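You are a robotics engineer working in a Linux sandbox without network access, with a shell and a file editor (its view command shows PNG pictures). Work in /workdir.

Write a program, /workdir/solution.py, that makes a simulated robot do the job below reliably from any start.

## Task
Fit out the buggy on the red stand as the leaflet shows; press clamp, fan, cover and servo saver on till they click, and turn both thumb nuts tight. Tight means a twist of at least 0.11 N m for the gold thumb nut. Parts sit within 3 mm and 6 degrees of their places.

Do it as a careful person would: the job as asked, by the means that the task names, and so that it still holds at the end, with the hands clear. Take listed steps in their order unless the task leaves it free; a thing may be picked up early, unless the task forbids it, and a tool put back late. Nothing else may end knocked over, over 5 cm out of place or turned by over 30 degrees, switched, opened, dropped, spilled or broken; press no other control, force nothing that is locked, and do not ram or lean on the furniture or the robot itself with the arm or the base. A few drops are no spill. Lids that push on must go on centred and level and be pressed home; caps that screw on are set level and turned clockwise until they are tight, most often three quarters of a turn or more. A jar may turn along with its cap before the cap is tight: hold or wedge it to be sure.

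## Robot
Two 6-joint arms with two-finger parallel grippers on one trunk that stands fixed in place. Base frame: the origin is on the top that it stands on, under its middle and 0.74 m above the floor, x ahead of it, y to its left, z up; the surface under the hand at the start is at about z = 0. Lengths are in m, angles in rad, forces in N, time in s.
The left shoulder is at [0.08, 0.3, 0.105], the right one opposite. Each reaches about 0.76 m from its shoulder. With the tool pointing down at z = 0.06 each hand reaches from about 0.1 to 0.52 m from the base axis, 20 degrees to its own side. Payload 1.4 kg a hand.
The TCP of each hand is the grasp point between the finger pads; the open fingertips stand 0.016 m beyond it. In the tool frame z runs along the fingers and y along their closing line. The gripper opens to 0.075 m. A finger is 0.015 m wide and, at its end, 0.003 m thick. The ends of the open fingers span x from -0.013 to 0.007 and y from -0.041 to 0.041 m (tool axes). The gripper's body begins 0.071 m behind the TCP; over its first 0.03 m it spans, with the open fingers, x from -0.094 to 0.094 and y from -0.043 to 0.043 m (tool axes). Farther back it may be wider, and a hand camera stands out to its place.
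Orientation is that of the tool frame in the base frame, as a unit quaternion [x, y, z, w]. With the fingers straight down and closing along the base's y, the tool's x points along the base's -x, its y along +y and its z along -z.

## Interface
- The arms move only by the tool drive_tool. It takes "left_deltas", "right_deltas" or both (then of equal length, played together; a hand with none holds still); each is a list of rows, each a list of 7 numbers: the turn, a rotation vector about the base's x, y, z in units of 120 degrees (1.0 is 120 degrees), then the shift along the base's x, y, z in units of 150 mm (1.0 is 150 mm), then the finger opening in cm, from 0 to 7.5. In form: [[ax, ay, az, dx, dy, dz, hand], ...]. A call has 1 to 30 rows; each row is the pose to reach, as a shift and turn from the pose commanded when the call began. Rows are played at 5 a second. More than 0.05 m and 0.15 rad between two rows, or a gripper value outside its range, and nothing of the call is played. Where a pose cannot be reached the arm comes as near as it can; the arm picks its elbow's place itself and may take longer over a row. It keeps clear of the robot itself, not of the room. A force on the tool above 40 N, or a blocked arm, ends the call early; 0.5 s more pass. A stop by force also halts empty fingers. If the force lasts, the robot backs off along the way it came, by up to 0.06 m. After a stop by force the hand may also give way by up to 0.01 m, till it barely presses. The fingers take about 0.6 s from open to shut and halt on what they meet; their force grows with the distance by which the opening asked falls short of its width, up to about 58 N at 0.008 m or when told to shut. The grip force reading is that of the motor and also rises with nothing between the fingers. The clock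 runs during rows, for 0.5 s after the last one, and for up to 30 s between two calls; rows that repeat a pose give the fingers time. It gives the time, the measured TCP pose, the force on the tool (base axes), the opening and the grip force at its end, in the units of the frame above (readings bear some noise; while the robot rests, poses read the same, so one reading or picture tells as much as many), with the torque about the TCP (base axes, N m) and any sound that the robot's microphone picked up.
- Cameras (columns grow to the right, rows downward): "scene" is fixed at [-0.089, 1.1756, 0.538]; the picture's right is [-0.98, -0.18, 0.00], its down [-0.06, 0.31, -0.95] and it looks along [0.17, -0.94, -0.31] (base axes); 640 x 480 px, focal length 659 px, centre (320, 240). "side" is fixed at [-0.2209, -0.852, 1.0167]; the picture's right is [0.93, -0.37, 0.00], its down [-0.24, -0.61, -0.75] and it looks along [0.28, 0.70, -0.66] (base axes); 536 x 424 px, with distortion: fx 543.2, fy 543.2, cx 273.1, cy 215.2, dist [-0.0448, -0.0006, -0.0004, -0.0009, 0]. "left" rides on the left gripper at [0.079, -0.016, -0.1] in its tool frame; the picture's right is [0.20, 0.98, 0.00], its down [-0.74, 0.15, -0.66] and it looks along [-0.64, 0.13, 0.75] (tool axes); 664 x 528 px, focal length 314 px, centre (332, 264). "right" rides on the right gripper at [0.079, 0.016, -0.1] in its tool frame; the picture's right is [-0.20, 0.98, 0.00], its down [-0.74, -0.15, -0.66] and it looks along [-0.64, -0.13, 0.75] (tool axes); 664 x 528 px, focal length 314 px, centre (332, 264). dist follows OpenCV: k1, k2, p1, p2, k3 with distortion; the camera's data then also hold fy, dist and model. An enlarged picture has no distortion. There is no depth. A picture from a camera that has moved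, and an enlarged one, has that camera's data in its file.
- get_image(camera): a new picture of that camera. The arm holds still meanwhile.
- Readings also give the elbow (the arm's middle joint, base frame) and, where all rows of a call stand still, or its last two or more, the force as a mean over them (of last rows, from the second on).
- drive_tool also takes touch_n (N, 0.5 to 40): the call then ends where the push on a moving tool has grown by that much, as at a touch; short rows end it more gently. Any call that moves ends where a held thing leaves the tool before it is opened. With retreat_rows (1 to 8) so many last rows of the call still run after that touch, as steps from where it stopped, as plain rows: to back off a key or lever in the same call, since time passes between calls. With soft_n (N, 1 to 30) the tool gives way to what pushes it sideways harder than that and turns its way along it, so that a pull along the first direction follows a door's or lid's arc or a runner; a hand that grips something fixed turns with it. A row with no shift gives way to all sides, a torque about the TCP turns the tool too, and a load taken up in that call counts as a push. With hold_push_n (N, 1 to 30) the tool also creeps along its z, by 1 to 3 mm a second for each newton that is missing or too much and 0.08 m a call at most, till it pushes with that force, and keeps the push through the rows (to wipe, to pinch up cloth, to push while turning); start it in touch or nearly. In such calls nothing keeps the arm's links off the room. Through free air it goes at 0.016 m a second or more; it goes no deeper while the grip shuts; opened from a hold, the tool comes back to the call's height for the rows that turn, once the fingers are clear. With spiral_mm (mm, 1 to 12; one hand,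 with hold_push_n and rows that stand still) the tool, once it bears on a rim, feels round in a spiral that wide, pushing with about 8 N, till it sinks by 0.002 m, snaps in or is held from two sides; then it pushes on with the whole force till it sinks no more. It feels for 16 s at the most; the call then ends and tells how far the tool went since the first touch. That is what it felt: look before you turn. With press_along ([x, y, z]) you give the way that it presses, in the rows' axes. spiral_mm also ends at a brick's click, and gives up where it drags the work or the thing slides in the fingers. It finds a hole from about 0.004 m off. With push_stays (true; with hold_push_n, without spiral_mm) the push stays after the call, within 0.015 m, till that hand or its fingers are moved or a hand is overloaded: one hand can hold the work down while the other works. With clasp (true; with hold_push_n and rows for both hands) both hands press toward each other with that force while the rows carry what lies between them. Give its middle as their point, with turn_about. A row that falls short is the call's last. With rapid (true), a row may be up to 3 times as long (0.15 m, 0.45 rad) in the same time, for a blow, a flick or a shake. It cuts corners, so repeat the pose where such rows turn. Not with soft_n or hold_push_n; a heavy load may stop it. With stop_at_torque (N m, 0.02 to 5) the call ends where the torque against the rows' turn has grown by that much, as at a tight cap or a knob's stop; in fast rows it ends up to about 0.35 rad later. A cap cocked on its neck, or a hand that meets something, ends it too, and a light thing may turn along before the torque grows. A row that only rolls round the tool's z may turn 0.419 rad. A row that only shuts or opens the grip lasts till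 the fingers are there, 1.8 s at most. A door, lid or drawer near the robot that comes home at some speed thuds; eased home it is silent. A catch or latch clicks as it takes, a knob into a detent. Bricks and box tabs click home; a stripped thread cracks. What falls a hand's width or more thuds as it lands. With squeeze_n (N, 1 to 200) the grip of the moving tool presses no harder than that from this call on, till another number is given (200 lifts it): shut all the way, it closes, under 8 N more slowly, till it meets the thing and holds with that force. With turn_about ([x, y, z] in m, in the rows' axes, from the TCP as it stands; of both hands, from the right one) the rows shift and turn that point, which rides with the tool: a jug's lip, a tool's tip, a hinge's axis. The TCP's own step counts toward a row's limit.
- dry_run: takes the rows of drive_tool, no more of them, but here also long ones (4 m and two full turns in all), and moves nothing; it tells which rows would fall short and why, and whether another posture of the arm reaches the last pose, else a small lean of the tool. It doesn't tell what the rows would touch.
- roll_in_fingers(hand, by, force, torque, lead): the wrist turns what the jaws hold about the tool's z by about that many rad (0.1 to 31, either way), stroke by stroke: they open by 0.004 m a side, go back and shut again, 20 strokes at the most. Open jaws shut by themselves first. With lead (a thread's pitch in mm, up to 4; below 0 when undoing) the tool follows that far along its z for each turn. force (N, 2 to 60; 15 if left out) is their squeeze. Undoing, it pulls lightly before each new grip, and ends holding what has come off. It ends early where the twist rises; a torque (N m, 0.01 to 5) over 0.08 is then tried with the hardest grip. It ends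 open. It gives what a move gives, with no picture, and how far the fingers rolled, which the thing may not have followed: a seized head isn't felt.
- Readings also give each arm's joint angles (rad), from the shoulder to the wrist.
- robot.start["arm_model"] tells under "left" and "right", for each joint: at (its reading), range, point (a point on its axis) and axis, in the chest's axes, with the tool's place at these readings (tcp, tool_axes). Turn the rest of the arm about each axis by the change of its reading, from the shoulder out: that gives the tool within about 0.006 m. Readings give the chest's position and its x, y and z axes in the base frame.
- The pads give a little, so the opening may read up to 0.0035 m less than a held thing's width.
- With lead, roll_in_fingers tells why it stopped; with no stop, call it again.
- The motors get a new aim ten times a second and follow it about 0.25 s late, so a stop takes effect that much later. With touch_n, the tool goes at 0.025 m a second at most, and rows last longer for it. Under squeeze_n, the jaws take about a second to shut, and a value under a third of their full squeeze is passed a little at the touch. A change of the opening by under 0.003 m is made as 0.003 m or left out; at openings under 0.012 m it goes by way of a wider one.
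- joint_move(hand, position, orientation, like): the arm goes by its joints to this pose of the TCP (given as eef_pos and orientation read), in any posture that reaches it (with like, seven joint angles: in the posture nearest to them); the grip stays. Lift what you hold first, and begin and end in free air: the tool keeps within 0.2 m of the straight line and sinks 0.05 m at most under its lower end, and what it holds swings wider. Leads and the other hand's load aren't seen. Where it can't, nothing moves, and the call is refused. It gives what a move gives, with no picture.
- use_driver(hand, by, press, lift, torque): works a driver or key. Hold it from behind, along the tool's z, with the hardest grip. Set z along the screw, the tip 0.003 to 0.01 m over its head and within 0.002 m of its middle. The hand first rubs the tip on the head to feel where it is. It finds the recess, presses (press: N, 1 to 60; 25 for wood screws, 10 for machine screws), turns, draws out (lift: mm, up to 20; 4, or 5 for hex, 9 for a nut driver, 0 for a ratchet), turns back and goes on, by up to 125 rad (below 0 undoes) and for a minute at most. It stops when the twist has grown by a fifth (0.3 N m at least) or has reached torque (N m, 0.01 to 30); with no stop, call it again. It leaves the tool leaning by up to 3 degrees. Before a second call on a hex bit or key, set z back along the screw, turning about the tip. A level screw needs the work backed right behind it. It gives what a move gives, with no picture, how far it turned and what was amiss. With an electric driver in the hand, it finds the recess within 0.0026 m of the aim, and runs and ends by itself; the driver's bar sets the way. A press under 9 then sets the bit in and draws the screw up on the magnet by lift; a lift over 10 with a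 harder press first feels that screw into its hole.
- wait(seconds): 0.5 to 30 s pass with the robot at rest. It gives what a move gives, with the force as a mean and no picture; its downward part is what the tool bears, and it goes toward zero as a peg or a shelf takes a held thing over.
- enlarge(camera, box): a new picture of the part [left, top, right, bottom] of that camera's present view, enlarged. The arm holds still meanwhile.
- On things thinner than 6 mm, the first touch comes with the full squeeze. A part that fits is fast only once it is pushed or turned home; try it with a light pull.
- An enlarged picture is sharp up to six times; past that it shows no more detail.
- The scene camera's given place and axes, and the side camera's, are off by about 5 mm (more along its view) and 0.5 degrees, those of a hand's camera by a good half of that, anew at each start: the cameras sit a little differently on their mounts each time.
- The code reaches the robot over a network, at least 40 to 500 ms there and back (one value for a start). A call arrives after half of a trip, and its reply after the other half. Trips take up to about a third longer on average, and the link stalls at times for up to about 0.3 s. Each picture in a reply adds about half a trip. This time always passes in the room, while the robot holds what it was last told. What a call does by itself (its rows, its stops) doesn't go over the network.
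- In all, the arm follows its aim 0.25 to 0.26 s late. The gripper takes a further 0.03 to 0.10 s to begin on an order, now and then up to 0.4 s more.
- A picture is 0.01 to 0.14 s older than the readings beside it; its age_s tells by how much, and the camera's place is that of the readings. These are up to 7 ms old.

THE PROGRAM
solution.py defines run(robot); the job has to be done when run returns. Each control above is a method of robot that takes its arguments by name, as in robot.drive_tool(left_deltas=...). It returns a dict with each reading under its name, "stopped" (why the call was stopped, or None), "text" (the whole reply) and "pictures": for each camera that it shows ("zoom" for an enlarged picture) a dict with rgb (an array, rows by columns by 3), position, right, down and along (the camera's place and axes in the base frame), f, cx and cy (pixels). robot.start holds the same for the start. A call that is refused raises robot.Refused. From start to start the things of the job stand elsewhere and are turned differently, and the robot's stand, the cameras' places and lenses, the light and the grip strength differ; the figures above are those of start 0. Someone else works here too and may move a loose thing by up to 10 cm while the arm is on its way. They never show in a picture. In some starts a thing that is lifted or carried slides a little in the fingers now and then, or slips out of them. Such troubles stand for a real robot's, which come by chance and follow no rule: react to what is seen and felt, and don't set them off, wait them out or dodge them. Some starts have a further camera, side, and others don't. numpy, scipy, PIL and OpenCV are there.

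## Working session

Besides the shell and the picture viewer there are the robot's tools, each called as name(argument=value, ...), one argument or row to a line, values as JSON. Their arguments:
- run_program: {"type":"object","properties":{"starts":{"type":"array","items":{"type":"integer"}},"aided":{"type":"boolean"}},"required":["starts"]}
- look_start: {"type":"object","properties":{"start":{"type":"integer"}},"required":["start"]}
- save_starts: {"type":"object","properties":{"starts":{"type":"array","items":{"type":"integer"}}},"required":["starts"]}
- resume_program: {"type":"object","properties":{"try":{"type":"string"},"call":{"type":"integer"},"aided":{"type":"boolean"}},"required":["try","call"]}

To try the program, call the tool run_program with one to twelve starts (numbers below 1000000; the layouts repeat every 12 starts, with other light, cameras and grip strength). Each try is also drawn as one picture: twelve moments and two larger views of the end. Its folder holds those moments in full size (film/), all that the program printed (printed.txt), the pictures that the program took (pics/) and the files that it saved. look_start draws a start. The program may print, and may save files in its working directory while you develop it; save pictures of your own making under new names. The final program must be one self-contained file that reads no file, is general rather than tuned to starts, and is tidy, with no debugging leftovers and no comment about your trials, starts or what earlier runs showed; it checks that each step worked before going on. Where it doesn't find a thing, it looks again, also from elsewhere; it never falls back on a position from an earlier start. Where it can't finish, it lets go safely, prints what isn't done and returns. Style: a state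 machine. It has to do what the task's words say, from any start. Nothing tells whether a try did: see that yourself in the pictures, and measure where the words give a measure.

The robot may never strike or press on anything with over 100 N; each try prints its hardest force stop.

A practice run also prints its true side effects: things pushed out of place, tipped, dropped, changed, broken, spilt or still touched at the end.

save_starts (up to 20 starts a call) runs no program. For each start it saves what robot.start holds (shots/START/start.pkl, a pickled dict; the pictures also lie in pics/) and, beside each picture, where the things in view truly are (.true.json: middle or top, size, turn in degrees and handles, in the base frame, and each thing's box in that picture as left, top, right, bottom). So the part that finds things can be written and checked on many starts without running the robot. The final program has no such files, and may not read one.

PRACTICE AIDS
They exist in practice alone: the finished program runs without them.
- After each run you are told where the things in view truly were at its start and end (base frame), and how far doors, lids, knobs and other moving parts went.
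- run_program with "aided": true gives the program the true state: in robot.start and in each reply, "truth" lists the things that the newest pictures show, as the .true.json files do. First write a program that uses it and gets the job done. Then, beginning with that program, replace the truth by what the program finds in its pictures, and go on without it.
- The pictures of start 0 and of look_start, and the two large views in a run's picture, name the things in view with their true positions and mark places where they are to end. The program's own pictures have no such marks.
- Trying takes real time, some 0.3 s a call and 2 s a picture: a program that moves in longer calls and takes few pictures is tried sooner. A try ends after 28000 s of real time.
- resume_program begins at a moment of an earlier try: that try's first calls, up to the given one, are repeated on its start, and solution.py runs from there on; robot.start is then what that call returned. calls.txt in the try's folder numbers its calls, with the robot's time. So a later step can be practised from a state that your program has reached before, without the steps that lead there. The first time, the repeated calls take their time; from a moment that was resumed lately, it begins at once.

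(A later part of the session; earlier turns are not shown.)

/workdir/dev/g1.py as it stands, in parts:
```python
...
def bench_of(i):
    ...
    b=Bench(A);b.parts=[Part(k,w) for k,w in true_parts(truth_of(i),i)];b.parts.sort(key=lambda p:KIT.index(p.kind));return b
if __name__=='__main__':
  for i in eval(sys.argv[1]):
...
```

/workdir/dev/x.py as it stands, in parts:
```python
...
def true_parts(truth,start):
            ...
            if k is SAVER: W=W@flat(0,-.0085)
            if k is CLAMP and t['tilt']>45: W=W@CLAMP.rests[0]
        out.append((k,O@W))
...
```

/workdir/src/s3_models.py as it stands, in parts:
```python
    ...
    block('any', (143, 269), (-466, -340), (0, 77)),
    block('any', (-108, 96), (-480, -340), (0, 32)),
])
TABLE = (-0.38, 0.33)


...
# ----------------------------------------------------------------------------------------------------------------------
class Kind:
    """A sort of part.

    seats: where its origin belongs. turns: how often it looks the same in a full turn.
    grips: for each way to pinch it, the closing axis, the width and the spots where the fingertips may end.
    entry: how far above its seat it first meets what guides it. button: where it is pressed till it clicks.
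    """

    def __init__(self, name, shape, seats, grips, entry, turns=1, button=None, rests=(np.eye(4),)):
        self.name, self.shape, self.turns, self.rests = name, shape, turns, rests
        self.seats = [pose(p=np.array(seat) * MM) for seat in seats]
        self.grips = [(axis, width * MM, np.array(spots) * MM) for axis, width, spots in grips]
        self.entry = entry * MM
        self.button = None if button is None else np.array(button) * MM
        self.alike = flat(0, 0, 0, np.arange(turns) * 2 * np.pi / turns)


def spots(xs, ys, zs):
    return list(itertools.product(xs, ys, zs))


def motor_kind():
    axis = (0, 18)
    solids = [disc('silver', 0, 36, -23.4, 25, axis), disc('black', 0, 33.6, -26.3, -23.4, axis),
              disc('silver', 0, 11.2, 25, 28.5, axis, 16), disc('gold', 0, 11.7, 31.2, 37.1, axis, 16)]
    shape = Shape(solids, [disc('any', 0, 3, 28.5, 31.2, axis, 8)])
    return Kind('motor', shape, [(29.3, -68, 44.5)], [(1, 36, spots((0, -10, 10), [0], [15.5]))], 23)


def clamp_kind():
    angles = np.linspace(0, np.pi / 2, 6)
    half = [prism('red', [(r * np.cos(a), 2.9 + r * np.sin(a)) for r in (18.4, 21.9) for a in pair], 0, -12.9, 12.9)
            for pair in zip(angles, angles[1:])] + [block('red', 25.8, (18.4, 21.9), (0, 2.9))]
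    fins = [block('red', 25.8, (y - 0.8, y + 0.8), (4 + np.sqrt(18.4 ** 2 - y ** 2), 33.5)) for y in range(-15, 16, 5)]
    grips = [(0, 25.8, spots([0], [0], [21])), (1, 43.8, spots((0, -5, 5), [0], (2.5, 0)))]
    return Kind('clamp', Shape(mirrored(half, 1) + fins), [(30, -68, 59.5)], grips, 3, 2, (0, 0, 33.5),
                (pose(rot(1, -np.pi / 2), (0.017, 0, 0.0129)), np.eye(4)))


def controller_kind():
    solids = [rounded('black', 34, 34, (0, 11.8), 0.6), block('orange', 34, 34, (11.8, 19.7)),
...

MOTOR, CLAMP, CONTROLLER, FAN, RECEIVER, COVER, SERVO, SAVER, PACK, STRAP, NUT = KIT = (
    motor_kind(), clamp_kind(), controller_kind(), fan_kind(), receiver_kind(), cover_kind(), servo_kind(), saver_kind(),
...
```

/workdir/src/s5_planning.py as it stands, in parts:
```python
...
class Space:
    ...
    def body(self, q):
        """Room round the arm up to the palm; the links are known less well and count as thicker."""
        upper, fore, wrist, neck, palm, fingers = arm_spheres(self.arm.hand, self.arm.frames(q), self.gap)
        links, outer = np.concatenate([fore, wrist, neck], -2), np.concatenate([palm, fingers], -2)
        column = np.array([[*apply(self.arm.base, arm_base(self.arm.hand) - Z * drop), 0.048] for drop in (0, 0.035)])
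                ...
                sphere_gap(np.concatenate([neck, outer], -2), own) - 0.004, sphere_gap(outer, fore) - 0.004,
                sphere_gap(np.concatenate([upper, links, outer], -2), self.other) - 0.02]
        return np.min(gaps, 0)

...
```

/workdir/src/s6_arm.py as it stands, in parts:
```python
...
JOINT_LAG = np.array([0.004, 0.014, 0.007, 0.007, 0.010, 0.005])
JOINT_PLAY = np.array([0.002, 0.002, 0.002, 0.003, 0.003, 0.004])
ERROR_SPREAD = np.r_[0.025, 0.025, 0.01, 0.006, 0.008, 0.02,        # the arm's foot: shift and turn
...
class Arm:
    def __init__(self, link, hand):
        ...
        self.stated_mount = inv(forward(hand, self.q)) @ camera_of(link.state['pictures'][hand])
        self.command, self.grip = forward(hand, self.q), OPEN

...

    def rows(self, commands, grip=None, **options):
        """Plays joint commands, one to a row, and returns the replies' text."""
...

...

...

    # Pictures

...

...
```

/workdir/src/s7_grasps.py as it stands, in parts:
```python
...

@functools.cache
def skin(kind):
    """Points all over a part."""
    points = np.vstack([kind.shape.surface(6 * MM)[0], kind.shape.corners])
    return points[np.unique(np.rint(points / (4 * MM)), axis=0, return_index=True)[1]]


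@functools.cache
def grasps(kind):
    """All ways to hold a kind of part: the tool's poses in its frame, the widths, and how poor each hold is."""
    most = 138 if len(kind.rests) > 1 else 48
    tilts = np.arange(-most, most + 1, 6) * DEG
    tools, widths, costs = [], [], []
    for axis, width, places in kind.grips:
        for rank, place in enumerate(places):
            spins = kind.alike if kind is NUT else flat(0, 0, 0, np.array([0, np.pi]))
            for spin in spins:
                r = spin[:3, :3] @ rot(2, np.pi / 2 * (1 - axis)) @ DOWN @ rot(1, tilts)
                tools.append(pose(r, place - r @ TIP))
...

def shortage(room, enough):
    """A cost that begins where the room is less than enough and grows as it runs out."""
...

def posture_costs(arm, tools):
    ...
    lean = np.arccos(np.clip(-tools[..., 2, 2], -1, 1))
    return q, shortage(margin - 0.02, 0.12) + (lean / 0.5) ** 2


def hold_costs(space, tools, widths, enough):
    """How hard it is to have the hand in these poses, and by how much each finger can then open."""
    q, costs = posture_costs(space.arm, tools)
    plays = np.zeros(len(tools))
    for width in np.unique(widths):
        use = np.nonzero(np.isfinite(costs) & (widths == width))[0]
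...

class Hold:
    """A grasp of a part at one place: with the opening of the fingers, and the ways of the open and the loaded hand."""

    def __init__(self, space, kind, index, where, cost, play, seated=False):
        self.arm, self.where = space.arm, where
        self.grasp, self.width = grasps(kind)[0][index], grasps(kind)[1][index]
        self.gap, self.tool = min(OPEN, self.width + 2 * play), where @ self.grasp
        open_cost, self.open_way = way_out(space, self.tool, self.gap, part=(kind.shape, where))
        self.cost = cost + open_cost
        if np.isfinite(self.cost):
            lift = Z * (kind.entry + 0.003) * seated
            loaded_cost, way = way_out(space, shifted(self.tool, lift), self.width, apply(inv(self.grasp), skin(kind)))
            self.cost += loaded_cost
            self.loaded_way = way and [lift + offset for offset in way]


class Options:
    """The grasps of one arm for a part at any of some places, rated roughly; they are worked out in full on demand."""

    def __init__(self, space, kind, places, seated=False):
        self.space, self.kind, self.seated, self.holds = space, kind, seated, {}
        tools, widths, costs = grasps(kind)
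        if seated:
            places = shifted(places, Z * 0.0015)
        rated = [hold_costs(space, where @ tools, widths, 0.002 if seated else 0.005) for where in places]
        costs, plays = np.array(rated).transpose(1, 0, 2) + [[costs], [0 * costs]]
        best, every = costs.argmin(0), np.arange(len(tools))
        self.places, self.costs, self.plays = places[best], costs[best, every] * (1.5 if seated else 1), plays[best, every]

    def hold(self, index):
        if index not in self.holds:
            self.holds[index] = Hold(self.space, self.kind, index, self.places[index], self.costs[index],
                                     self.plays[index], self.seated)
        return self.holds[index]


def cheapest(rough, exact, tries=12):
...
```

View /workdir/pics/a.png

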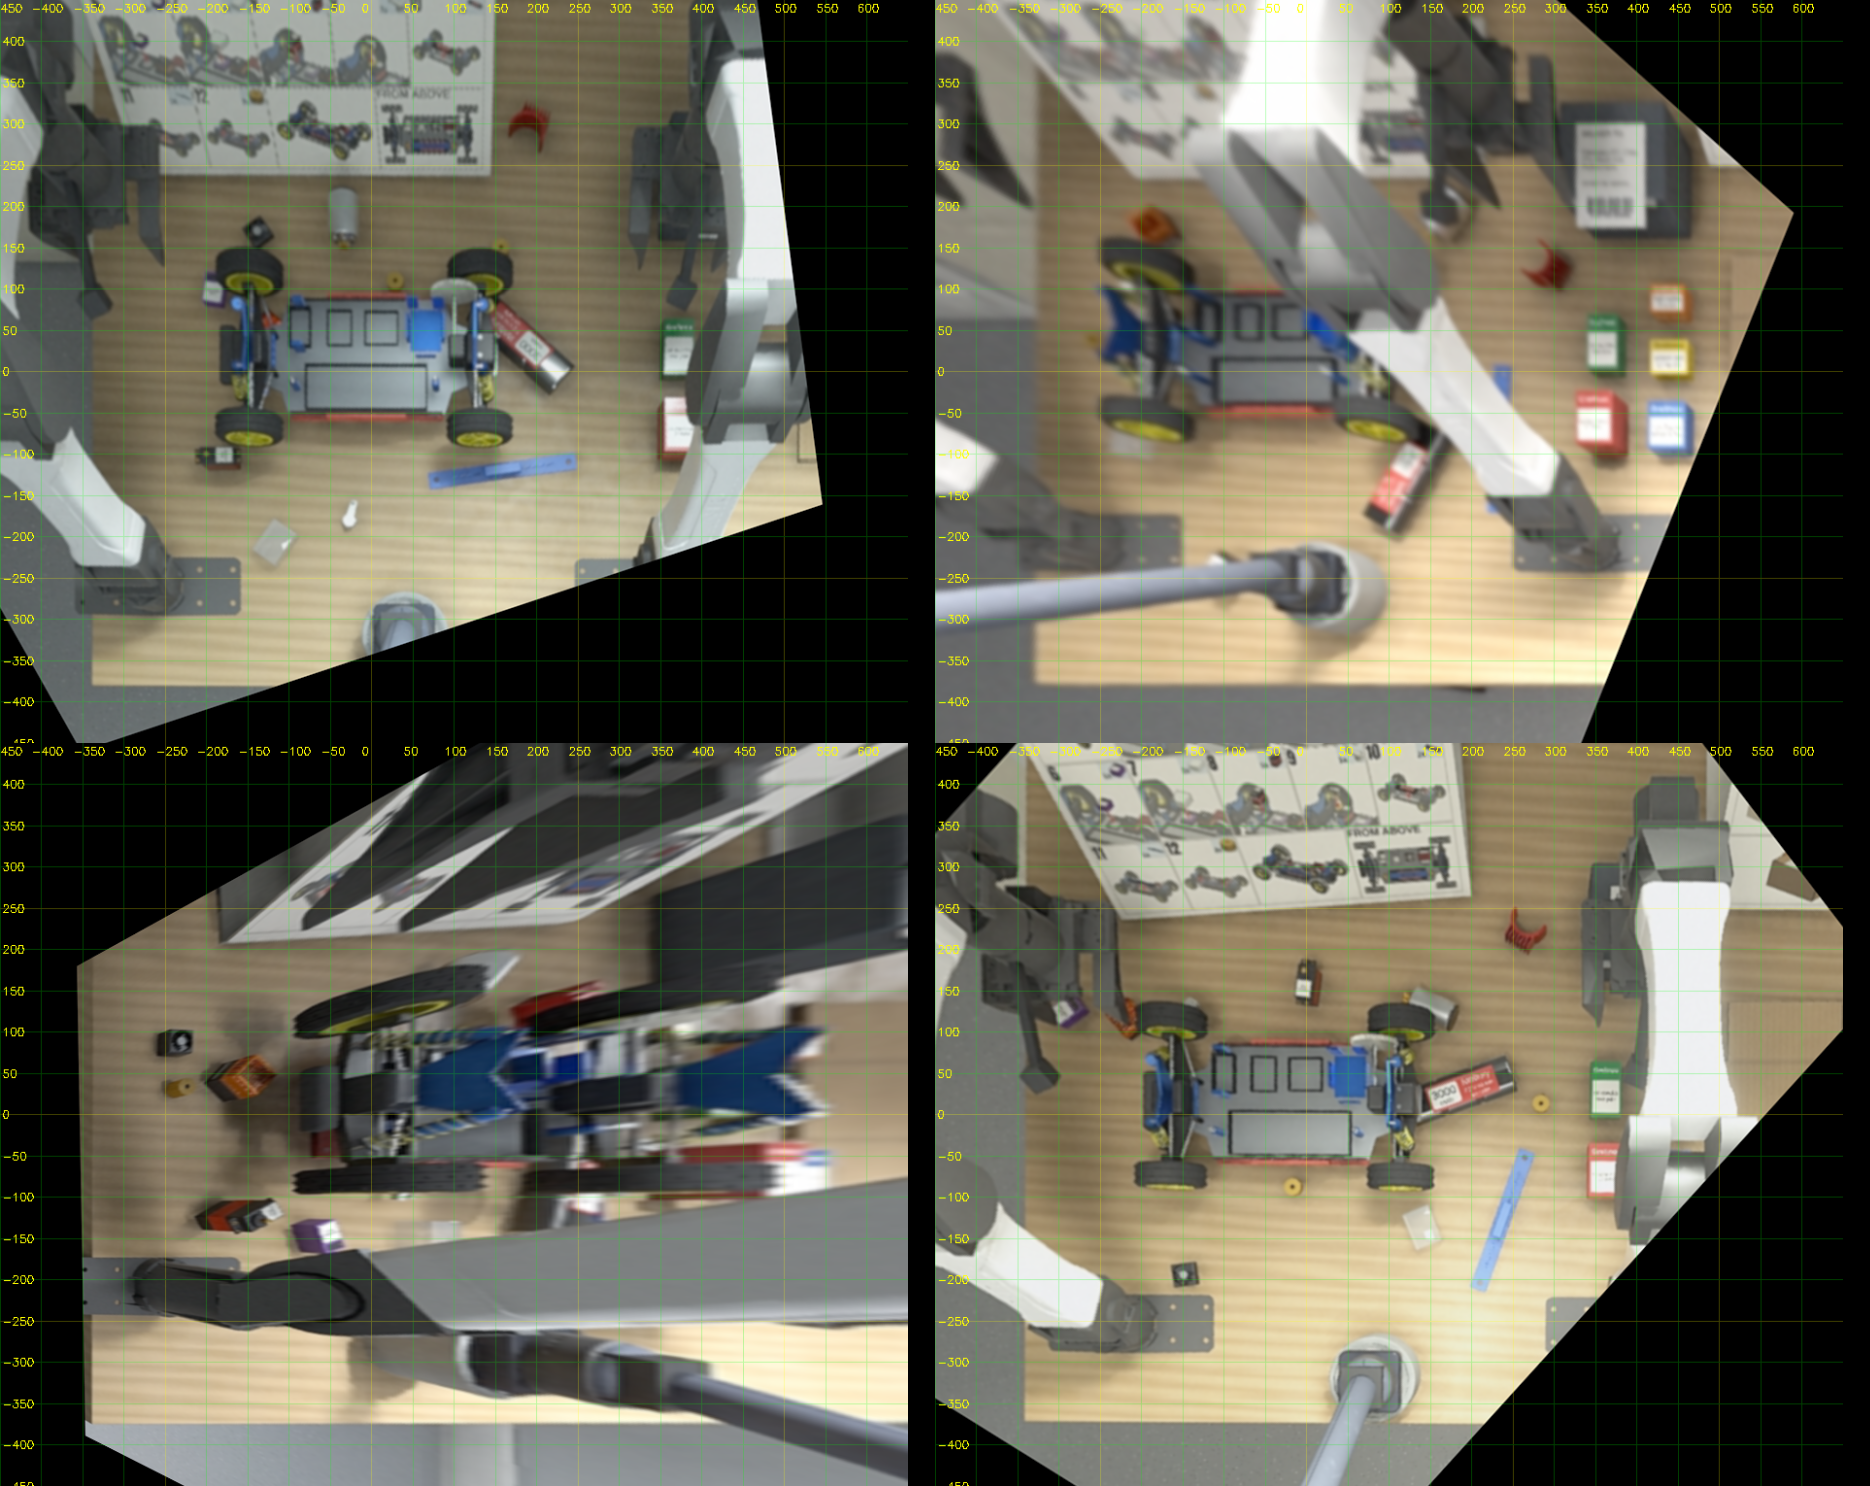

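```bash
cd /workdir; python3 - <<'E'
s=open('src/s3_models.py').read()
s=s.replace("""    block('any', (-108, 96), (-480, -340), (0, 32)),
])
TABLE = (-0.38, 0.33)
""","""    block('any', (-12, 56), (-384, -346), (0, 24)),
    block('any', (-104, -33), (-396, -344), (0, 34)),
    block('any', (-104, 90), (-468, -419), (0, 30)),
    block('any', (-130, 140), (-950, -510), (0, 12)),
])
TABLE = np.array([(-0.378, -0.5), (0.44, 0.34)])
""")
a=s.index("class Kind:");b=s.index("MOTOR, CLAMP, CONTROLLER")
s=s[:a]+'''class Kind:
    """A sort of part.

    seats: where its origin belongs. turns: how often it looks the same in a full turn.
    grips: for each way to pinch it, the closing axis, the width and the spots where the fingertips may end.
    entry: how far above its seat it meets what guides it. button: where it is pressed till it clicks.
    corner: the corner of its underside, where it goes into a tray; negative where it goes over one.
    rests: how it may lie on the table.
    """

    def __init__(self, name, shape, seats, grips, entry, turns=1, button=None, corner=None, rests=(np.eye(4),)):
        self.name, self.shape, self.turns, self.rests = name, shape, turns, np.array(rests)
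        self.seats = [pose(p=np.array(seat) * MM) for seat in seats]
        self.grips = [(axis, width * MM, np.array(places) * MM) for axis, width, places in grips]
        self.entry = entry * MM
        self.button, self.corner = [None if v is None else np.array(v) * MM for v in (button, corner)]
        self.alike = flat(0, 0, 0, np.arange(turns) * 2 * np.pi / turns)


def spots(xs, ys, zs):
    return list(itertools.product(xs, ys, zs))


def motor_kind():
    axis = (0, 18)
    solids = [disc('silver', 0, 36, -23.4, 25, axis), disc('black', 0, 33.7, -26.4, -23.4, axis),
              disc('silver', 0, 11.5, 25, 28.5, axis, 16), disc('gold', 0, 12, 31.2, 36.8, axis, 16)]
    shape = Shape(solids, [disc('any', 0, 3, 28.5, 31.2, axis, 8)])
    return Kind('motor', shape, [(29, -68, 44.5)], [(1, 36, spots((0, -10, 10, -19, 20), [0], [15.5]))], 23)


def clamp_kind():
    angles = np.linspace(0, np.pi / 2, 6)
    half = [prism('red', [(r * np.cos(a), 3 + r * np.sin(a)) for r in (18.4, 21.9) for a in pair], 0, -12.9, 12.9)
            for pair in zip(angles, angles[1:])] + [block('red', 25.8, (18.4, 21.9), (0, 3))]
    fins = [block('red', 25.8, (y - 0.8, y + 0.8), (4 + np.sqrt(18.4 ** 2 - y ** 2), 33.7)) for y in range(-15, 16, 5)]
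    grips = [(0, 25.8, spots([0], [0], [21])), (1, 43.8, spots((0, -5, 5), [0], (2.5, 5.5)))]
    rests = [np.eye(4)] + [pose(rot(1, -s * np.pi / 2), (0.017 * s, 0, 0.0129)) for s in (1, -1)]
    return Kind('clamp', Shape(mirrored(half, 1) + fins), [(30, -68, 59.5)], grips, 3, 2, (0, 0, 33.7), rests=rests)


def controller_kind():
    grooves = [block('groove', 29, (k * 3.66 - 1.21, k * 3.66 + 1.21), (19, 19.7)) for k in range(-3, 4)]
    solids = [rounded('black', 34, 34, (0, 11.8), 0.6), block('orange', 34, 34, (11.8, 19.65)), *grooves,
              *tray('orange', 0, 0, 29, 29, (19.65, 22.85), 1.8)]
    grips = [(0, 34, spots([0], (0, -11, 11), (9, 5))), (1, 34, spots((0, -11, 11), [0], (9, 5)))]
    return Kind('speed controller', Shape(solids), [(32, -17, DECK)], grips, 4, 2, corner=(17, 17))


def fan_kind():
    shape = Shape([rounded('black', 28, 28, (0, 11.1), 1), disc('white', 2, 9.2, 10.8, 11.15, sides=20)])
    grips = [(0, 28, spots([0], (0, -9, 9), [5]))]
    return Kind('fan', shape, [(32, -17, DECK + 19.7)], grips, 3.2, 4, (0, 0, 11), (14, 14))


def receiver_kind():
    shape = Shape([rounded('purple', 36, 24, (0, 16), 0.9), block('white', (-16.1, 5), 20.2, (15.5, 16.1)),
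                   block('black', (7.5, 15.5), 19, (15.5, 16.1))])
    grips = [(0, 36, spots([0], (0, -7, 7), (7, 5))), (1, 24, spots((0, -12, 12), [0], (7, 5)))]
    return Kind('receiver', shape, [(32, 31, DECK)], grips, 4, corner=(18, 12))


def cover_kind():
    grips = [(0, 45.6, spots([0], (0, -11, 11), [7])), (1, 33.6, spots((0, -16, 16), [0], [7]))]
    shape = Shape([rounded('clear', 45.4, 33.4, (0, 19), 1.2)])
    return Kind('cover', shape, [(32, 31, DECK)], grips, 16, 2, (0, 0, 19), (-21, -15))


def servo_kind():
    solids = [rounded('black', 39.9, 19.8, (0, 34.1), 1.1), block('band', 40, 19.9, (9.5, 21.2)),
              block('black', 54, 17.8, (26.5, 28.1)), block('white', (0, 18.2), 16.3, (34, 34.2)),
              disc('black', 2, 13.2, 34.1, 37.8, (-10.1, 0), 20), disc('gold', 2, 5.7, 37.8, 41, (-10.1, 0), 16)]
    grips = [(1, 20, spots((0, -11, 11), [0], (18, 12)))]
    return Kind('servo', Shape(solids), [(32, 76, DECK)], grips, 8.6, corner=(20, 10))


def saver_kind():
    arm = prism('white', [(-5.2, 0), (5.2, 0), (3.1, 23.9), (-3.1, 23.9)], 2, 7.9, 11)
    shape = Shape([disc('white', 2, 15, 0, 11, sides=24), arm], [disc('any', 2, 5, 11, 17, (0, 20.5), 10)])
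    return Kind('servo saver', shape, [(22, 76, DECK + 38)], [(0, 15, spots([0], [0], (3, 5)))], 3.5, 1, (0, 0, 11))


def pack_kind():
    section = [(s * (11.7 + 12 * np.cos(a)), 12 + 12 * np.sin(a)) for a in np.linspace(-1, 1, 9) * np.pi / 2 for s in (1, -1)]
    shape = Shape([prism('black', section, 1, -66.3, 66.3), block('label', 31, (-47.3, 36.3), (23.5, 24.1)),
                   block('white', 24.9, (-1.5, 33.8), (23.5, 24.15))])
    grips = [(0, 47, spots([0], (0, -12, 12, -24, 24), [9]))]
    return Kind('pack', shape, [(-36, 0, DECK)], grips, 7, corner=(23.5, 67.5))


def strap_kind():
    shape = Shape([block('blue', 20, 178, (0, 2.4)), block('blue', 11.4, 43.3, (2.4, 13.1))],
                  [block('blue', 2.5, 126, (2.4, 4))] + [disc('any', 2, 8, 0, 2.45, (0, y), 12) for y in (-80, 80)])
    return Kind('strap', shape, [(-36, 0, 67)], [(0, 11.5, spots([0], (0, -13, 13), (5, 7.5)))], 11, 2)


def nut_kind():
    shape = Shape([disc('gold', 2, 20, 0, 10.2, sides=24)], [disc('any', 2, 6, 9.8, 10.25, sides=12)])
    return Kind('thumb nut', shape, [(-36, -80, 70), (-36, 80, 70)], [(0, 20, spots([0], [0], (3, 5)))], 8, 24)


'''+s[b:]
open('src/s3_models.py','w').write(s)

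s=open('src/s6_arm.py').read()
s=s.replace("JOINT_PLAY =","JOINT_STIFFNESS = np.array([80, 80, 80, 10, 10, 10])\nJOINT_LEVERS = np.array([0.35, 0.35, 0.3, 0.25, 0.18, 0.06])\nJOINT_PLAY =")
s=s.replace("self.command, self.grip = forward(hand, self.q), OPEN","self.commanded, self.grip, self.sag = self.q, OPEN, np.zeros(6)")
a=s.index("    def rows(self, commands");b=s.index("    # Pictures")
s=s[:a]+'''    def rows(self, commands, grip=None):
        """Plays joint commands, one to a row, and returns the replies' text."""
        self.grip = self.grip if grip is None else grip
        commands, text = np.clip(commands, LOWER, UPPER), ''
        for first in range(0, len(commands), 30):
            start, tools = forward(self.hand, self.commanded), forward(self.hand, commands[first:first + 30])
            turns = turn_of(tools[:, :3, :3] @ start[:3, :3].T) / (120 * DEG)
            shifts = (tools[:, :3, 3] - start[:3, 3]) / 0.15
            rows = np.c_[turns, shifts, np.full(len(tools), np.clip(self.grip, 0, OPEN) * 100)]
            reply = self.link.call('drive_tool', **{f'{self.hand}_deltas': rows.tolist()})
            self.commanded, text = commands[first + len(tools) - 1], text + reply['text']
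            if reply['stopped']:
                self.relax()
                raise Trouble(f'the {self.hand} arm stopped: {reply["stopped"]}')
        return text

    def relax(self):
        """Commands the posture that the arm is in, which takes all force off it."""
        self.commanded = self.q
        tool = forward(self.hand, self.commanded)
        self.link.call('joint_move', hand=self.hand, position=tool[:3, 3].tolist(),
                       orientation=Rotation.from_matrix(tool[:3, :3]).as_quat().tolist(),
                       like=self.reading('joint angles').tolist())

    def play(self, commands, grip=None):
        """Plays commands with as many rows between them as a row's limits ask for."""
        rows = [self.commanded]
        for q in np.clip(commands, LOWER, UPPER):
            for count in itertools.count(1):
                way = np.linspace(rows[-1], q, count + 1)
                tools = forward(self.hand, way)
                distance, angle = apart(tools[:-1], tools[1:])
                if distance.max() < 0.045 and angle.max() < 0.14:
                    break
            rows += list(way[1:])
        return self.rows(rows[1:], grip)

    def follow(self, way, grip=None):
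        """Moves through postures, leading each joint by as much as its friction makes it trail."""
        lead, commands = np.clip(self.commanded - self.q - self.sag, -JOINT_LAG, JOINT_LAG), []
        for a, b in zip([self.q, *way], way):
            lead = np.clip(lead + 4 * (b - a), -JOINT_LAG, JOINT_LAG)
            commands.append(b + 0.9 * lead + self.sag)
        return self.play(commands, grip)

    def glide(self, tools, step=0.012, grip=None):
        """Moves the tool on straight lines through some poses, by `step` a row."""
        way = []
        for a, b in zip([self.tool(), *tools], tools):
            distance, angle = apart(a, b)
            way += list(between(a, b, np.linspace(0, 1, int(max(distance, 0.15 * angle) / step) + 2)[1:]))
        return self.follow(self.solve(np.array(way))[0], grip)

    def settle(self, tool, tolerance, tries=3):
        """Works the joints through their friction till the tool has a pose; its height may be twice as far off."""
        goal = self.solve(tool)[0]
        for _ in range(tries):
            q, here = self.q, self.tool()
            if norm((here - tool)[:3, 3] * (1, 1, 0.5)) < tolerance and apart(here, tool)[1] < 15 * tolerance:
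                return
            sign, off = np.sign(goal - q), np.abs(goal - q) * JOINT_LEVERS > 0.0003
            first = np.where(off, q + self.sag + 0.6 * sign * JOINT_LAG, self.commanded)
            last = np.where(off, goal + self.sag + 0.85 * sign * JOINT_LAG, self.commanded)
            self.play(np.linspace(first, last, 3))
            moved = (self.q - q) * sign > 0.001
            self.sag = self.sag + off * np.where(moved, 0.4 * (goal - self.q), 0.0015 * sign)

    def bearing(self, tool, force, point):
        """The command with which the tool, held in a pose, bears on a point with a force."""
        q = self.solve(tool)[0]
        wrench = np.r_[force, np.cross(point - tool[:3, 3], force)]
        return q + self.sag + wrench @ jacobian(self.hand, q + self.errors[6:12]) / JOINT_STIFFNESS

    def set_grip(self, gap):
        return self.rows([self.commanded] * 2, gap)

'''+s[b:]
open('src/s6_arm.py','w').write(s)

s=open('src/s5_planning.py').read()
s=s.replace("""        upper, fore, wrist, neck, palm, fingers = arm_spheres(self.arm.hand, self.arm.frames(q), self.gap)
""","""        frames = self.arm.frames(q)
        upper, fore, wrist, neck, palm, fingers = arm_spheres(self.arm.hand, frames, self.gap)
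        ahead = ((frames[4] - frames[0])[..., :3, 3] * frames[0][..., :3, 0]).sum(-1)
""").replace("sphere_gap(np.concatenate([upper, links, outer], -2), self.other) - 0.02]","sphere_gap(np.concatenate([upper, links, outer], -2), self.other) - 0.02, ahead - 0.03]")
open('src/s5_planning.py','w').write(s)

s=open('src/s7_grasps.py').read()
a=s.index("@functools.cache\ndef grasps");b=s.index("def shortage")
s=s[:a]+'''@functools.cache
def grasps(kind):
    """All ways to hold a kind of part, its symmetry aside: the tool's poses in its frame, the widths and the costs."""
    most = 138 if len(kind.rests) > 1 else 48
    tilts = np.arange(-most, most + 1, 6) * DEG
    found = []
    for axis, width, places in kind.grips:
        for (rank, place), spin in itertools.product(enumerate(places), (0, np.pi) if kind.turns == 1 else (0,)):
            r = rot(2, np.pi / 2 * (1 - axis) + spin) @ DOWN @ rot(1, tilts)
            cost = 0.25 * (rank > 0) + (norm(place[:2]) / 0.02) ** 2
            found += [(tool, width, cost) for tool in pose(r, place - r @ TIP)]
    if kind is MOTOR:
        rolls = [pose(p=0.018 * Z) @ pose(rot(0, angle * DEG)) @ pose(p=-0.018 * Z) for angle in (-32, -16, 16, 32)]
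        found += [(roll @ tool, width, cost + 0.5) for roll in rolls for tool, width, cost in found[::2]]
    return tuple(map(np.array, zip(*found)))


'''+s[b:]
a=s.index("class Hold:")
s=s[:a]+'''class Hold:
    """A grasp of a part at one place, with the opening of the fingers and the ways of the open and the loaded hand."""

    def __init__(self, space, kind, index, where, seated=False):
        self.arm, self.index, self.where = space.arm, index, where
        self.grasp, self.width, cost = [values[index] for values in grasps(kind)]
        self.tool = shifted(where @ self.grasp, Z * 0.0015 * seated)
        (room_cost,), (play,) = hold_costs(space, self.tool[None], self.width[None], seated)
        self.gap, self.cost = min(OPEN, self.width + 2 * play), (cost + room_cost) * (1.5 if seated else 1)
        if np.isfinite(self.cost):
            cost, self.open_way = way_out(space, self.tool, self.gap, part=(kind.shape, where))
            self.cost += cost
        if np.isfinite(self.cost):
            lift = Z * (kind.entry + 0.003) * seated
            cost, way = way_out(space, shifted(self.tool, lift), self.width, apply(inv(self.grasp), skin(kind)))
            self.cost, self.loaded_way = self.cost + cost, way and [lift + offset for offset in way]


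def rough_costs(space, kind, places, seated=False):
    """The cost of each grasp (columns) at each place (rows), the ways in and out aside."""
    tools, widths, costs = grasps(kind)
    tools = shifted(places[:, None] @ tools, Z * 0.0015 * seated).reshape(-1, 4, 4)
    room_costs = hold_costs(space, tools, np.tile(widths, len(places)), seated)[0].reshape(len(places), -1)
    return (room_costs + costs) * (1.5 if seated else 1)


def cheapest(rough, exact, tries=8):
    """Works out the choices with the least rough costs till none can be better; `exact` gives a cost and a result."""
    best = np.inf, None
    for count, index in enumerate(np.argsort(rough)[:4 * tries]):
        if rough[index] >= best[0] - 0.3 or count >= tries and best[1] is not None:
            break
        best = min(best, exact(index), key=lambda choice: choice[0])
    return best


class Options:
    """An arm's grasps of a part at one place, rated roughly; they are worked out in full on demand."""

    def __init__(self, space, kind, where, seated=False):
        self.space, self.kind, self.seated, self.holds = space, kind, seated, {}
        self.places = where @ kind.alike
        self.table = rough_costs(space, kind, self.places, seated)
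        self.costs = self.table.min(0)

    def work_out(self, index, row):
        return Hold(self.space, self.kind, index, self.places[row], self.seated)

    def hold(self, index):
        """The cost of a grasp, and the grasp."""
        def exact(row):
            hold = self.work_out(index, row)
            return hold.cost, hold

        if index not in self.holds:
            self.holds[index] = cheapest(self.table[:, index], exact, 1)
        return self.holds[index]


# ----------------------------------------------------------------------------------------------------------------------
# Moves: straight to the goal, or by way of a free place on the table for another grasp or the other arm
# ----------------------------------------------------------------------------------------------------------------------
STAGING_COST, WORST_HOLD = 2.0, 6.0


def openness_costs(bench, points, without):
    """How hard it is to get at things that lie at these points of the table."""
    room = distance_to(bench.things(without), points[:, None] * (1, 1, 0) + Z * [[0.012], [0.045], [0.09]]).min(1)
    room = np.minimum(room, np.minimum(points[:, :2] - TABLE[0], TABLE[1] - points[:, :2]).min(1))
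    reach = np.array([norm((points - apply(arm.base, arm_base(hand)))[:, :2]) for hand, arm in bench.arms.items()])
    far = (np.maximum(np.maximum(0.22 - reach, reach - 0.44), 0) / 0.05) ** 2
    return shortage(room - 0.012, 0.06) + far.min(0)


def free_places(bench, part):
    """Poses on the open table in which a part may be put down, and their costs."""
    x, y = np.meshgrid(np.arange(-0.27, 0.22, 0.025), np.arange(-0.33, 0.3, 0.025))
    points = np.c_[x.ravel(), y.ravel(), 0 * x.ravel()]
    costs = openness_costs(bench, points, part) + norm(points - part.middle)
    chosen = []
    for k in np.argsort(costs)[:np.count_nonzero(costs < 3)]:
        if all(norm(points[k] - points[j]) > 0.04 for j in chosen):
            chosen.append(k)
    yaws = np.arange(18) * 20 * DEG
    places = flat(points[chosen, :1], points[chosen, 1:2], 0, yaws)[:, :, None] @ part.kind.rests
    costs = np.broadcast_to(costs[chosen, None, None], places.shape[:3]).ravel()
    places = places.reshape(-1, 4, 4)
    room = distance_to(bench.things(part), apply(places, skin(part.kind)[::9])).min(-1)
    return places, costs + shortage(room - 0.01, 0.02)


def reach_costs(arm, tools):
    """A quick guess at how awkward tool poses are."""
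    local = inv(arm.base) @ tools
    margin = inverse(arm.hand, local)[1]
    near = norm((local[..., :3, 3] - arm_base(arm.hand))[..., :2]) - 0.12
    return shortage(margin - 0.03, 0.15) + shortage(near, 0.1) + (np.arccos(np.clip(-tools[..., 2, 2], -1, 1)) / 0.5) ** 2


def best_holds(options, count):
    """Some of the cheapest grasps, worked out in full."""
    found = []
    for index in np.argsort(options.costs)[:4 * count]:
        if options.costs[index] < WORST_HOLD and len(found) < count and options.hold(index)[1]:
            found.append(options.hold(index)[1])
    return found


def staged_move(bench, part, picks, goals):
    """The best move to a free place, rated with the move that can follow it."""
    kind, tools = part.kind, grasps(part.kind)[0]
    firsts = [(pick.space, hold) for pick in picks for hold in best_holds(pick, 4 * len(kind.rests))]
    lasts = [(goal.space, hold) for goal in goals for hold in best_holds(goal, 4 * len(kind.rests))]
    if not firsts or not lasts:
        return np.inf, None
    places, place_costs = free_places(bench, part)
    alike = kind.alike[::max(1, kind.turns // 4)]
    drops = np.array([hold.cost + reach_costs(space.arm, places @ hold.grasp) for space, hold in firsts])
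    lifts = np.array([hold.cost + reach_costs(space.arm, places[:, None] @ alike @ tools[hold.index]).min(1)
                      for space, hold in lasts])
    rough = place_costs + drops.min(0) + np.minimum(lifts.min(0), 12)
    short = np.argsort(rough)[:min(150, np.isfinite(rough).sum())]
    for costs, holds, variants in ((drops, firsts, alike[:1]), (lifts, lasts, alike)):
        for row, (space, hold) in zip(costs, holds):
            poses = (places[short, None] @ variants @ hold.grasp).reshape(-1, 4, 4)
            room_costs = hold_costs(space, poses, np.full(len(poses), hold.width))[0].reshape(len(short), len(variants))
            row[short] = hold.cost + room_costs.min(1)
    after = place_costs[short] + np.minimum(lifts[:, short].min(0), 12) + STAGING_COST

    def exact(k):
        space, first = firsts[drops[:, short[k]].argmin()]
        drop = Hold(space, kind, first.index, places[short[k]])
        return first.cost + drop.cost + after[k], (first, drop)

    return cheapest(after + drops[:, short].min(0), exact, 4)


def direct_move(pick, goal):
    def exact(index):
        (pick_cost, first), (goal_cost, last) = pick.hold(index), goal.hold(index)
        return pick_cost + goal_cost, (first, last)

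    return cheapest(pick.costs + goal.costs, exact)


def next_move(bench, part, picks, goals):
    """The holds for taking a part up and for putting it down, and whether that is at a goal; None if there are none."""
    cost, move = min([direct_move(*pair) for pair in zip(picks, goals)], key=lambda choice: choice[0])
    if cost > min(p.costs.min() for p in picks) + min(g.costs.min() for g in goals) + STAGING_COST:
        staged_cost, staged = staged_move(bench, part, picks, goals)
        if staged_cost < cost:
            return *staged, False
    return move and (*move, True)


# ----------------------------------------------------------------------------------------------------------------------
# Raking: a part that the fingers cannot get at is pushed into the open with the edge or the end of the strap
# ----------------------------------------------------------------------------------------------------------------------
RAKE_HEIGHT = 0.003


def strokes(bench, part, strap):
    """Poses of the strap at the start of a push, its shifts, and the costs."""
    obstacles = [thing for thing in bench.things(part) if thing[0] is not STRAP.shape]
    points, rake = apply(part.where, skin(part.kind)), skin(STRAP)[::3]
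    low, middle, found = points[points[:, 2] < points[:, 2].min() + 0.012], part.middle * (1, 1, 0), []
    ways = [(yaw, at, cost) for yaw, side in ((0, 1), (np.pi, -1)) for end in (1,)
            for at, cost in (((0.01 * side, 0.049), 0), ((0.01 * side, 0.064), 0.4), ((0.01 * side, 0.077), 1.5))]
    ways.append((-np.pi / 2, (0, 0.089), 1.0))
    for heading in np.arange(24) * 15 * DEG:
        way = rot(2, heading) @ X
        behind = middle + way * (((low - middle) @ way).min() - 0.006)
        rolls = 4 * (way @ part.where[:3, 1]) ** 2 if part.kind is MOTOR else 0
        for length in (0.035, 0.06, 0.09):
            moved = way * (length - 0.006)
            path = points[::3] + np.linspace(0, 1, 6)[1:, None, None] * moved
            cost = rolls + 1.5 * openness_costs(bench, (middle + moved)[None], part)[0] + 3 * length
            if cost > 12 or distance_to(obstacles, path, 0.02).min() < 0.0005:
                continue
            for yaw, at, way_cost in ways:
                start = flat(*behind[:2], RAKE_HEIGHT, heading + yaw) @ flat(-at[0], -at[1])
                swept = apply(start, rake) + np.linspace(0, length, 6)[:, None, None] * way
                overlap = 1 if part.kind is NUT else part.kind.shape.radius / 0.025
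                found.append((start, way * length,
                              cost + way_cost * overlap + shortage(distance_to(obstacles, swept, 0.02).min() - 0.002, 0.008)))
    return sorted((stroke for stroke in found if np.isfinite(stroke[2])), key=lambda stroke: stroke[2])


class Sweep:
    """A grasp of the strap for one stroke, with the loaded hand's ways to its start and from its end."""

    def __init__(self, space, index, where, shift, cost, pushed):
        self.arm, self.index, self.where, self.shift = space.arm, index, where, shift
        self.grasp, self.width = grasps(STRAP)[0][index], grasps(STRAP)[1][index]
        self.tool, load, things = where @ self.grasp, apply(inv(self.grasp), skin(STRAP)), space.things
        self.back = shift - unit(shift) * 0.01
        space.things = things + [pushed.thing]
        in_cost, self.loaded_way = way_out(space, self.tool, self.width, load)
        space.things = things + [(pushed.kind.shape, shifted(pushed.where, shift - unit(shift) * 0.006))]
        out_cost, self.way_back = way_out(space, shifted(self.tool, self.back), self.width, load)
        space.things = things
        self.cost = cost + in_cost + out_cost


class Sweeps(Options):
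    """An arm's grasps of the strap for pushing a part."""

    def __init__(self, space, pushed, choices):
        space.things = [thing for thing in space.things if thing[1] is not pushed.where]
        self.space, self.pushed, self.holds = space, pushed, {}
        self.choices = [(start @ variant, shift, cost) for start, shift, cost in choices for variant in STRAP.alike]
        starts, shifts, costs = map(np.array, zip(*self.choices))
        tools, widths, grasp_costs = grasps(STRAP)
        self.table = costs[:, None] + 0.3 * grasp_costs + np.where(np.arange(len(tools)) % 17 % 2, np.inf, 0)
        worst = np.zeros_like(self.table)
        for share in (0, 1, 0.5, 0.25, 0.75):
            row, column = np.nonzero(np.isfinite(self.table + worst))
            if len(row):
                poses = shifted(starts[row], share * shifts[row]) @ tools[column]
                worst[row, column] = np.maximum(worst[row, column], hold_costs(space, poses, widths[column])[0])
        self.table += worst
        self.costs = self.table.min(0)

    def work_out(self, index, row):
        return Sweep(self.space, index, *self.choices[row][:2], self.table[row, index], self.pushed)
'''
s=s.replace("def hold_costs(space, tools, widths, enough):","def hold_costs(space, tools, widths, seated=False):").replace("    plays = np.zeros(len(tools))\n","    plays, enough = np.zeros(len(tools)), 0.002 if seated else 0.005\n")
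s=s.replace("    return q, shortage(margin - 0.02, 0.12) + (lean / 0.5) ** 2","    return q, shortage(margin - 0.02, 0.12) + np.where(lean < 75 * DEG, (lean / 0.5) ** 2, np.inf)")
open('src/s7_grasps.py','w').write(s)
s=open('dev/x.py').read().replace("W@CLAMP.rests[0]","W@CLAMP.rests[1]");open('dev/x.py','w').write(s)
s=open('dev/g1.py').read()
s=s[:s.index("if __name__")]+'''def opts(b,p,where,seated=False): return [Options(b.planned_space(a,p),p.kind,where,seated) for a in b.arms.values()]
def lean(h): return round(np.degrees(np.arccos(min(1,-h.tool[2,2]))))
def bring(b,p,goals):
    s=''
    for n in range(4):
        m=next_move(b,p,opts(b,p,p.where),goals())
        if m is None: return s+' NO MOVE',None
        s+=f' [{m[0].arm.hand[0]} {m[0].cost:.1f}/{lean(m[0])} > {m[1].cost:.1f}/{lean(m[1])}'+(']' if m[2] else f' at {(m[1].where[:2,3]*1000).round()}]')
        if m[2]: return s,m[1]
        p.where=m[1].where
    return s+' LOOP',None
def graspable(b,p): return min(cheapest(o.costs,o.hold)[0] for o in opts(b,p,p.where))
if __name__=='__main__':
  for i in eval(sys.argv[1]):
    b=bench_of(i);nuts=0;print('layout',i);strap=next(p for p in b.parts if p.kind is STRAP)
    for p in b.parts:
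        t=time.time();seat=p.kind.seats[nuts if p.kind is NUT else 0];nuts+=p.kind is NUT;s=''
        for q in [p] if p.kind is not STRAP else [q for q in b.parts if q.kind is NUT]:
          for n in range(3):
            if graspable(b,q)<WORST_HOLD: break
            ch=strokes(b,q,strap)[:90]
            if not ch: s+=' NO STROKE';break
            r,h=bring(b,strap,lambda:[Sweeps(b.planned_space(a,strap),q,ch) for a in b.arms.values()]);s+=f' RAKE {q.kind.name} {(q.middle[:2]*1000).round()}'+r
            if h is None: break
            q.where=shifted(q.where,h.shift-unit(h.shift)*.006);s+=f' to {(q.middle[:2]*1000).round()}'
        r,h=bring(b,p,lambda:opts(b,p,seat,True))
        print(f'  {p.kind.name[:8]:8s}',s+r,f'{time.time()-t:.0f}s',flush=True)
        if p.kind is not NUT or 1: p.where=seat
'''
open('dev/g1.py','w').write(s)
E
export OMP_NUM_THREADS=1; (python3 dev/g1.py "range(0,6)" > dev/g1a.txt 2>&1 &); timeout 560 python3 dev/g1.py "range(6,12)" > dev/g1b.txt 2>&1; cat dev/g1a.txt dev/g1b.txt | sed 's/  */ /g' | grep -E "layout|RAKE|NO|LOOP| at |Error|line"
```

```text
layout 0
 motor [r 0.0/6 > 0.0/6 at [ 180. -180.]] [r 0.0/0 > 0.4/0] 8s
 clamp [r 0.0/0 > 0.0/0 at [ 108. -263.]] [r 0.0/0 > 0.0/0 at [ 113. -295.]] [r 0.0/0 > 0.0/0 at [ 113. -295.]] [r 0.0/0 > 0.0/0 at [ 113. -295.]] LOOP 22s
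 receiver RAKE receiver [ 5. 146.] NO MOVE NO MOVE 3s
 pack [r 3.6/6 > 0.0/6 at [-270. -180.]] [l 0.1/0 > 0.0/0] 13s
layout 1
 motor [l 0.2/0 > 0.0/0 at [155. -55.]] [l 0.1/0 > 0.3/0] 4s
 clamp [l 0.2/6 > 0.0/6 at [ 21. -295.]] [l 0.0/0 > 0.0/0 at [ 46. -249.]] [l 0.0/0 > 0.0/0 at [ 46. -249.]] [l 0.0/0 > 0.0/0 at [ 46. -249.]] LOOP 18s
 fan [l 2.5/24 > 1.3/24 at [155. 45.]] [l 0.0/0 > 0.0/0] 6s
layout 2
 motor [r 0.5/18 > 0.4/18 at [ 180. -255.]] [r 0.0/0 > 0.4/0] 4s
 clamp [r 0.9/0 > 0.0/0 at [ 188. -245.]] [r 0.0/0 > 0.0/0 at [ 183. -213.]] [r 0.0/0 > 0.0/0 at [ 183. -213.]] [r 0.0/0 > 0.0/0 at [ 183. -213.]] LOOP 26s
 speed co [l 1.2/0 > 0.6/0 at [155. 220.]] [l 0.0/0 > 0.0/0] 10s
 fan RAKE fan [ 26. 144.] NO MOVE NO MOVE 4s
 servo [l 0.0/6 > 0.0/6 at [ 30. 245.]] [l 0.0/0 > 0.2/0] 6s
 pack RAKE pack [ -21. -167.] [r 1.7/24 > 5.3/24] to [ -7. -219.] RAKE pack [ -7. -219.] [r 5.1/0 > 1.7/0] to [ 18. -205.] [r 1.5/24 > 1.3/24 at [ 180. -155.]] [r 0.0/6 > 0.1/6] 86s
layout 3
 motor [l 0.2/12 > 0.2/12 at [-220. -130.]] [r 0.0/6 > 2.1/6] 5s
 clamp NO STROKE NO MOVE 0s
 speed co RAKE speed controller [ 42. 118.] NO MOVE NO MOVE 1s
 receiver [l 0.1/0 > 0.0/0 at [ 80. 245.]] [l 0.0/0 > 0.0/0] 4s
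 servo [l 0.4/0 > 0.0/0 at [-245. 70.]] [l 0.0/0 > 0.2/0] 7s
 pack RAKE pack [ 28. -179.] [r 1.6/18 > 1.1/18 at [-170. -155.]] [r 1.0/24 > 3.0/24] to [ 101. -221.] [r 1.0/24 > 0.7/24 at [-195. 20.]] [l 0.0/0 > 0.0/0] 70s
layout 4
 motor [r 0.0/6 > 0.0/6 at [ 180. -130.]] [r 0.0/0 > 0.4/0] 4s
 clamp [r 0.1/6 > 0.0/6 at [ 177. -222.]] [r 0.0/0 > 0.0/0 at [ 177. -138.]] [r 0.0/0 > 0.0/0 at [ 177. -138.]] [r 0.0/0 > 0.0/0 at [ 177. -138.]] LOOP 17s
 pack RAKE pack [ -51. -181.] [r 0.2/12 > 6.4/12] to [-135. -181.] RAKE pack [-135. -181.] [r 0.2/12 > 9.0/12] to [-163. -189.] [r 0.7/12 > 0.3/12] 33s
 strap RAKE thumb nut [-76. 122.] [r 1.4/24 > 16.0/24] to [-62. 174.] [r 0.0/6 > 0.1/6] 13s
layout 5
 clamp [l 0.0/0 > 0.0/0 at [-128. -230.]] [r 0.0/0 > 0.0/0 at [-161. -224.]] [l 0.0/0 > 0.0/0 at [-129. -224.]] [l 0.0/0 > 0.0/0 at [-154. -215.]] LOOP 13s
layout 6
 motor NO STROKE NO MOVE 20s
 clamp RAKE clamp [124. -91.] [r 0.0/0 > 6.3/0] to [149. -76.] RAKE clamp [149. -76.] [r 0.0/0 > 3.8/0] to [141. -48.] [l 0.1/6 > 0.0/6 at [-158. -19.]] [r 0.0/0 > 0.0/0 at [-128. -30.]] [r 0.0/0 > 0.0/0 at [-158. -19.]] [r 0.0/0 > 0.0/0 at [-128. -30.]] LOOP 62s
 servo [l 0.0/0 > 0.0/0 at [-45. 245.]] [l 0.0/6 > 0.3/6] 4s
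 pack [r 1.4/6 > 0.7/6 at [-170. -180.]] [l 0.0/0 > 0.0/0] 10s
 strap RAKE thumb nut [-48. 106.] NO MOVE [r 0.2/12 > 0.3/12] 2s
 thumb nu RAKE thumb nut [-48. 106.] [l 2.8/0 > 10.1/0] to [-132. 106.] [l 0.3/0 > 0.0/0] 21s
layout 7
 motor [l 0.1/0 > 0.0/0 at [-170. -305.]] [l 0.0/0 > 0.3/0] 5s
 clamp [l 0.0/6 > 0.0/6 at [ 177. -113.]] [l 0.0/0 > 0.2/0 at [ 152. -222.]] [l 0.1/0 > 0.1/0 at [ 152. -222.]] [l 0.1/0 > 0.1/0 at [ 152. -222.]] LOOP 20s
 receiver RAKE receiver [-103. 27.] [l 0.0/0 > 8.2/0] to [-103. 56.] RAKE receiver [-103. 56.] [l 0.0/0 > 7.9/0] to [-118. 31.] [l 0.1/0 > 0.0/0] 27s
 servo sa RAKE servo saver [ 64. -116.] [r 1.4/24 > 11.7/24] to [ 145. -138.] [l 0.0/0 > 0.0/0] 41s
layout 8
 motor [r 5.1/50 > 4.7/50 at [-170. 45.]] [l 0.0/0 > 1.6/0] 7s
 clamp [r 0.4/18 > 0.4/18 at [ 158. -238.]] [r 0.0/0 > 0.0/0 at [ 158. -238.]] [r 0.0/0 > 0.0/0 at [ 158. -238.]] [r 0.0/0 > 0.0/0 at [ 158. -238.]] LOOP 34s
 fan RAKE fan [-201. 138.] [l 2.7/36 > 17.4/36] to [-201. 109.] [l 0.8/6 > 0.1/6] 2s
 servo [l 0.0/6 > 0.0/6 at [155. 45.]] [l 0.0/0 > 0.2/0] 3s
 pack [r 1.0/6 > 0.0/6 at [-195. 20.]] [l 0.0/0 > 0.0/0] 6s
 thumb nu [r 0.0/0 > 0.0/0 at [ -45. -255.]] [l 0.4/0 > 0.0/0] 8s
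layout 9
 clamp [r 1.0/0 > 0.3/0 at [ 177. -138.]] [r 0.0/0 > 0.0/0 at [ 177. -138.]] [r 0.0/0 > 0.0/0 at [ 177. -138.]] [r 0.0/0 > 0.0/0 at [ 177. -138.]] LOOP 17s
 cover [l 2.4/12 > 1.1/12 at [ 5. 245.]] [l 0.2/0 > 0.0/0] 4s
 pack [r 0.2/0 > 0.0/0 at [ 55. -255.]] [r 0.0/6 > 0.1/6] 3s
layout 10
 clamp [r 3.8/42 > 2.5/42 at [ 127. -247.]] [r 0.0/0 > 0.0/0 at [ 143. -241.]] [r 0.0/0 > 0.0/0 at [ 143. -241.]] [r 0.0/0 > 0.0/0 at [ 143. -241.]] LOOP 10s
 speed co [l 2.2/36 > 2.1/36 at [180. 270.]] [l 0.0/0 > 0.0/0] 3s
 servo RAKE servo [-124. 189.] [r 0.0/0 > 0.0/0 at [-220. -155.]] [l 0.4/12 > 4.9/12] to [-166. 116.] [l 0.8/6 > 0.3/6] 12s
 servo sa [r 0.9/18 > 0.6/18 at [-220. 70.]] [l 0.0/0 > 0.0/0] 2s
 pack [r 1.0/0 > 0.6/0 at [-220. 70.]] [l 0.0/0 > 0.0/0] 4s
layout 11
 clamp [r 0.0/0 > 0.0/0 at [ 188. -270.]] [r 0.0/0 > 0.0/0 at [ 188. -270.]] [r 0.0/0 > 0.0/0 at [ 188. -270.]] [r 0.0/0 > 0.0/0 at [ 188. -270.]] LOOP 16s
 speed co RAKE speed controller [ 40. -122.] [r 0.7/0 > 20.9/0] to [ -33. -164.] [r 1.6/12 > 0.7/12 at [-145. -30.]] [l 0.0/0 > 0.0/0] 17s
 fan [l 1.7/18 > 0.8/18 at [ 30. 245.]] [l 0.0/0 > 0.0/0] 5s
 cover [l 2.0/30 > 2.0/30 at [ 5. 245.]] [l 0.0/0 > 0.0/0] 3s
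 servo RAKE servo [-85. 201.] [r 0.0/6 > 0.2/6 at [155. 20.]] [l 0.4/0 > 6.2/0] to [-64. 222.] [l 2.7/6 > 1.1/6] 21s
```

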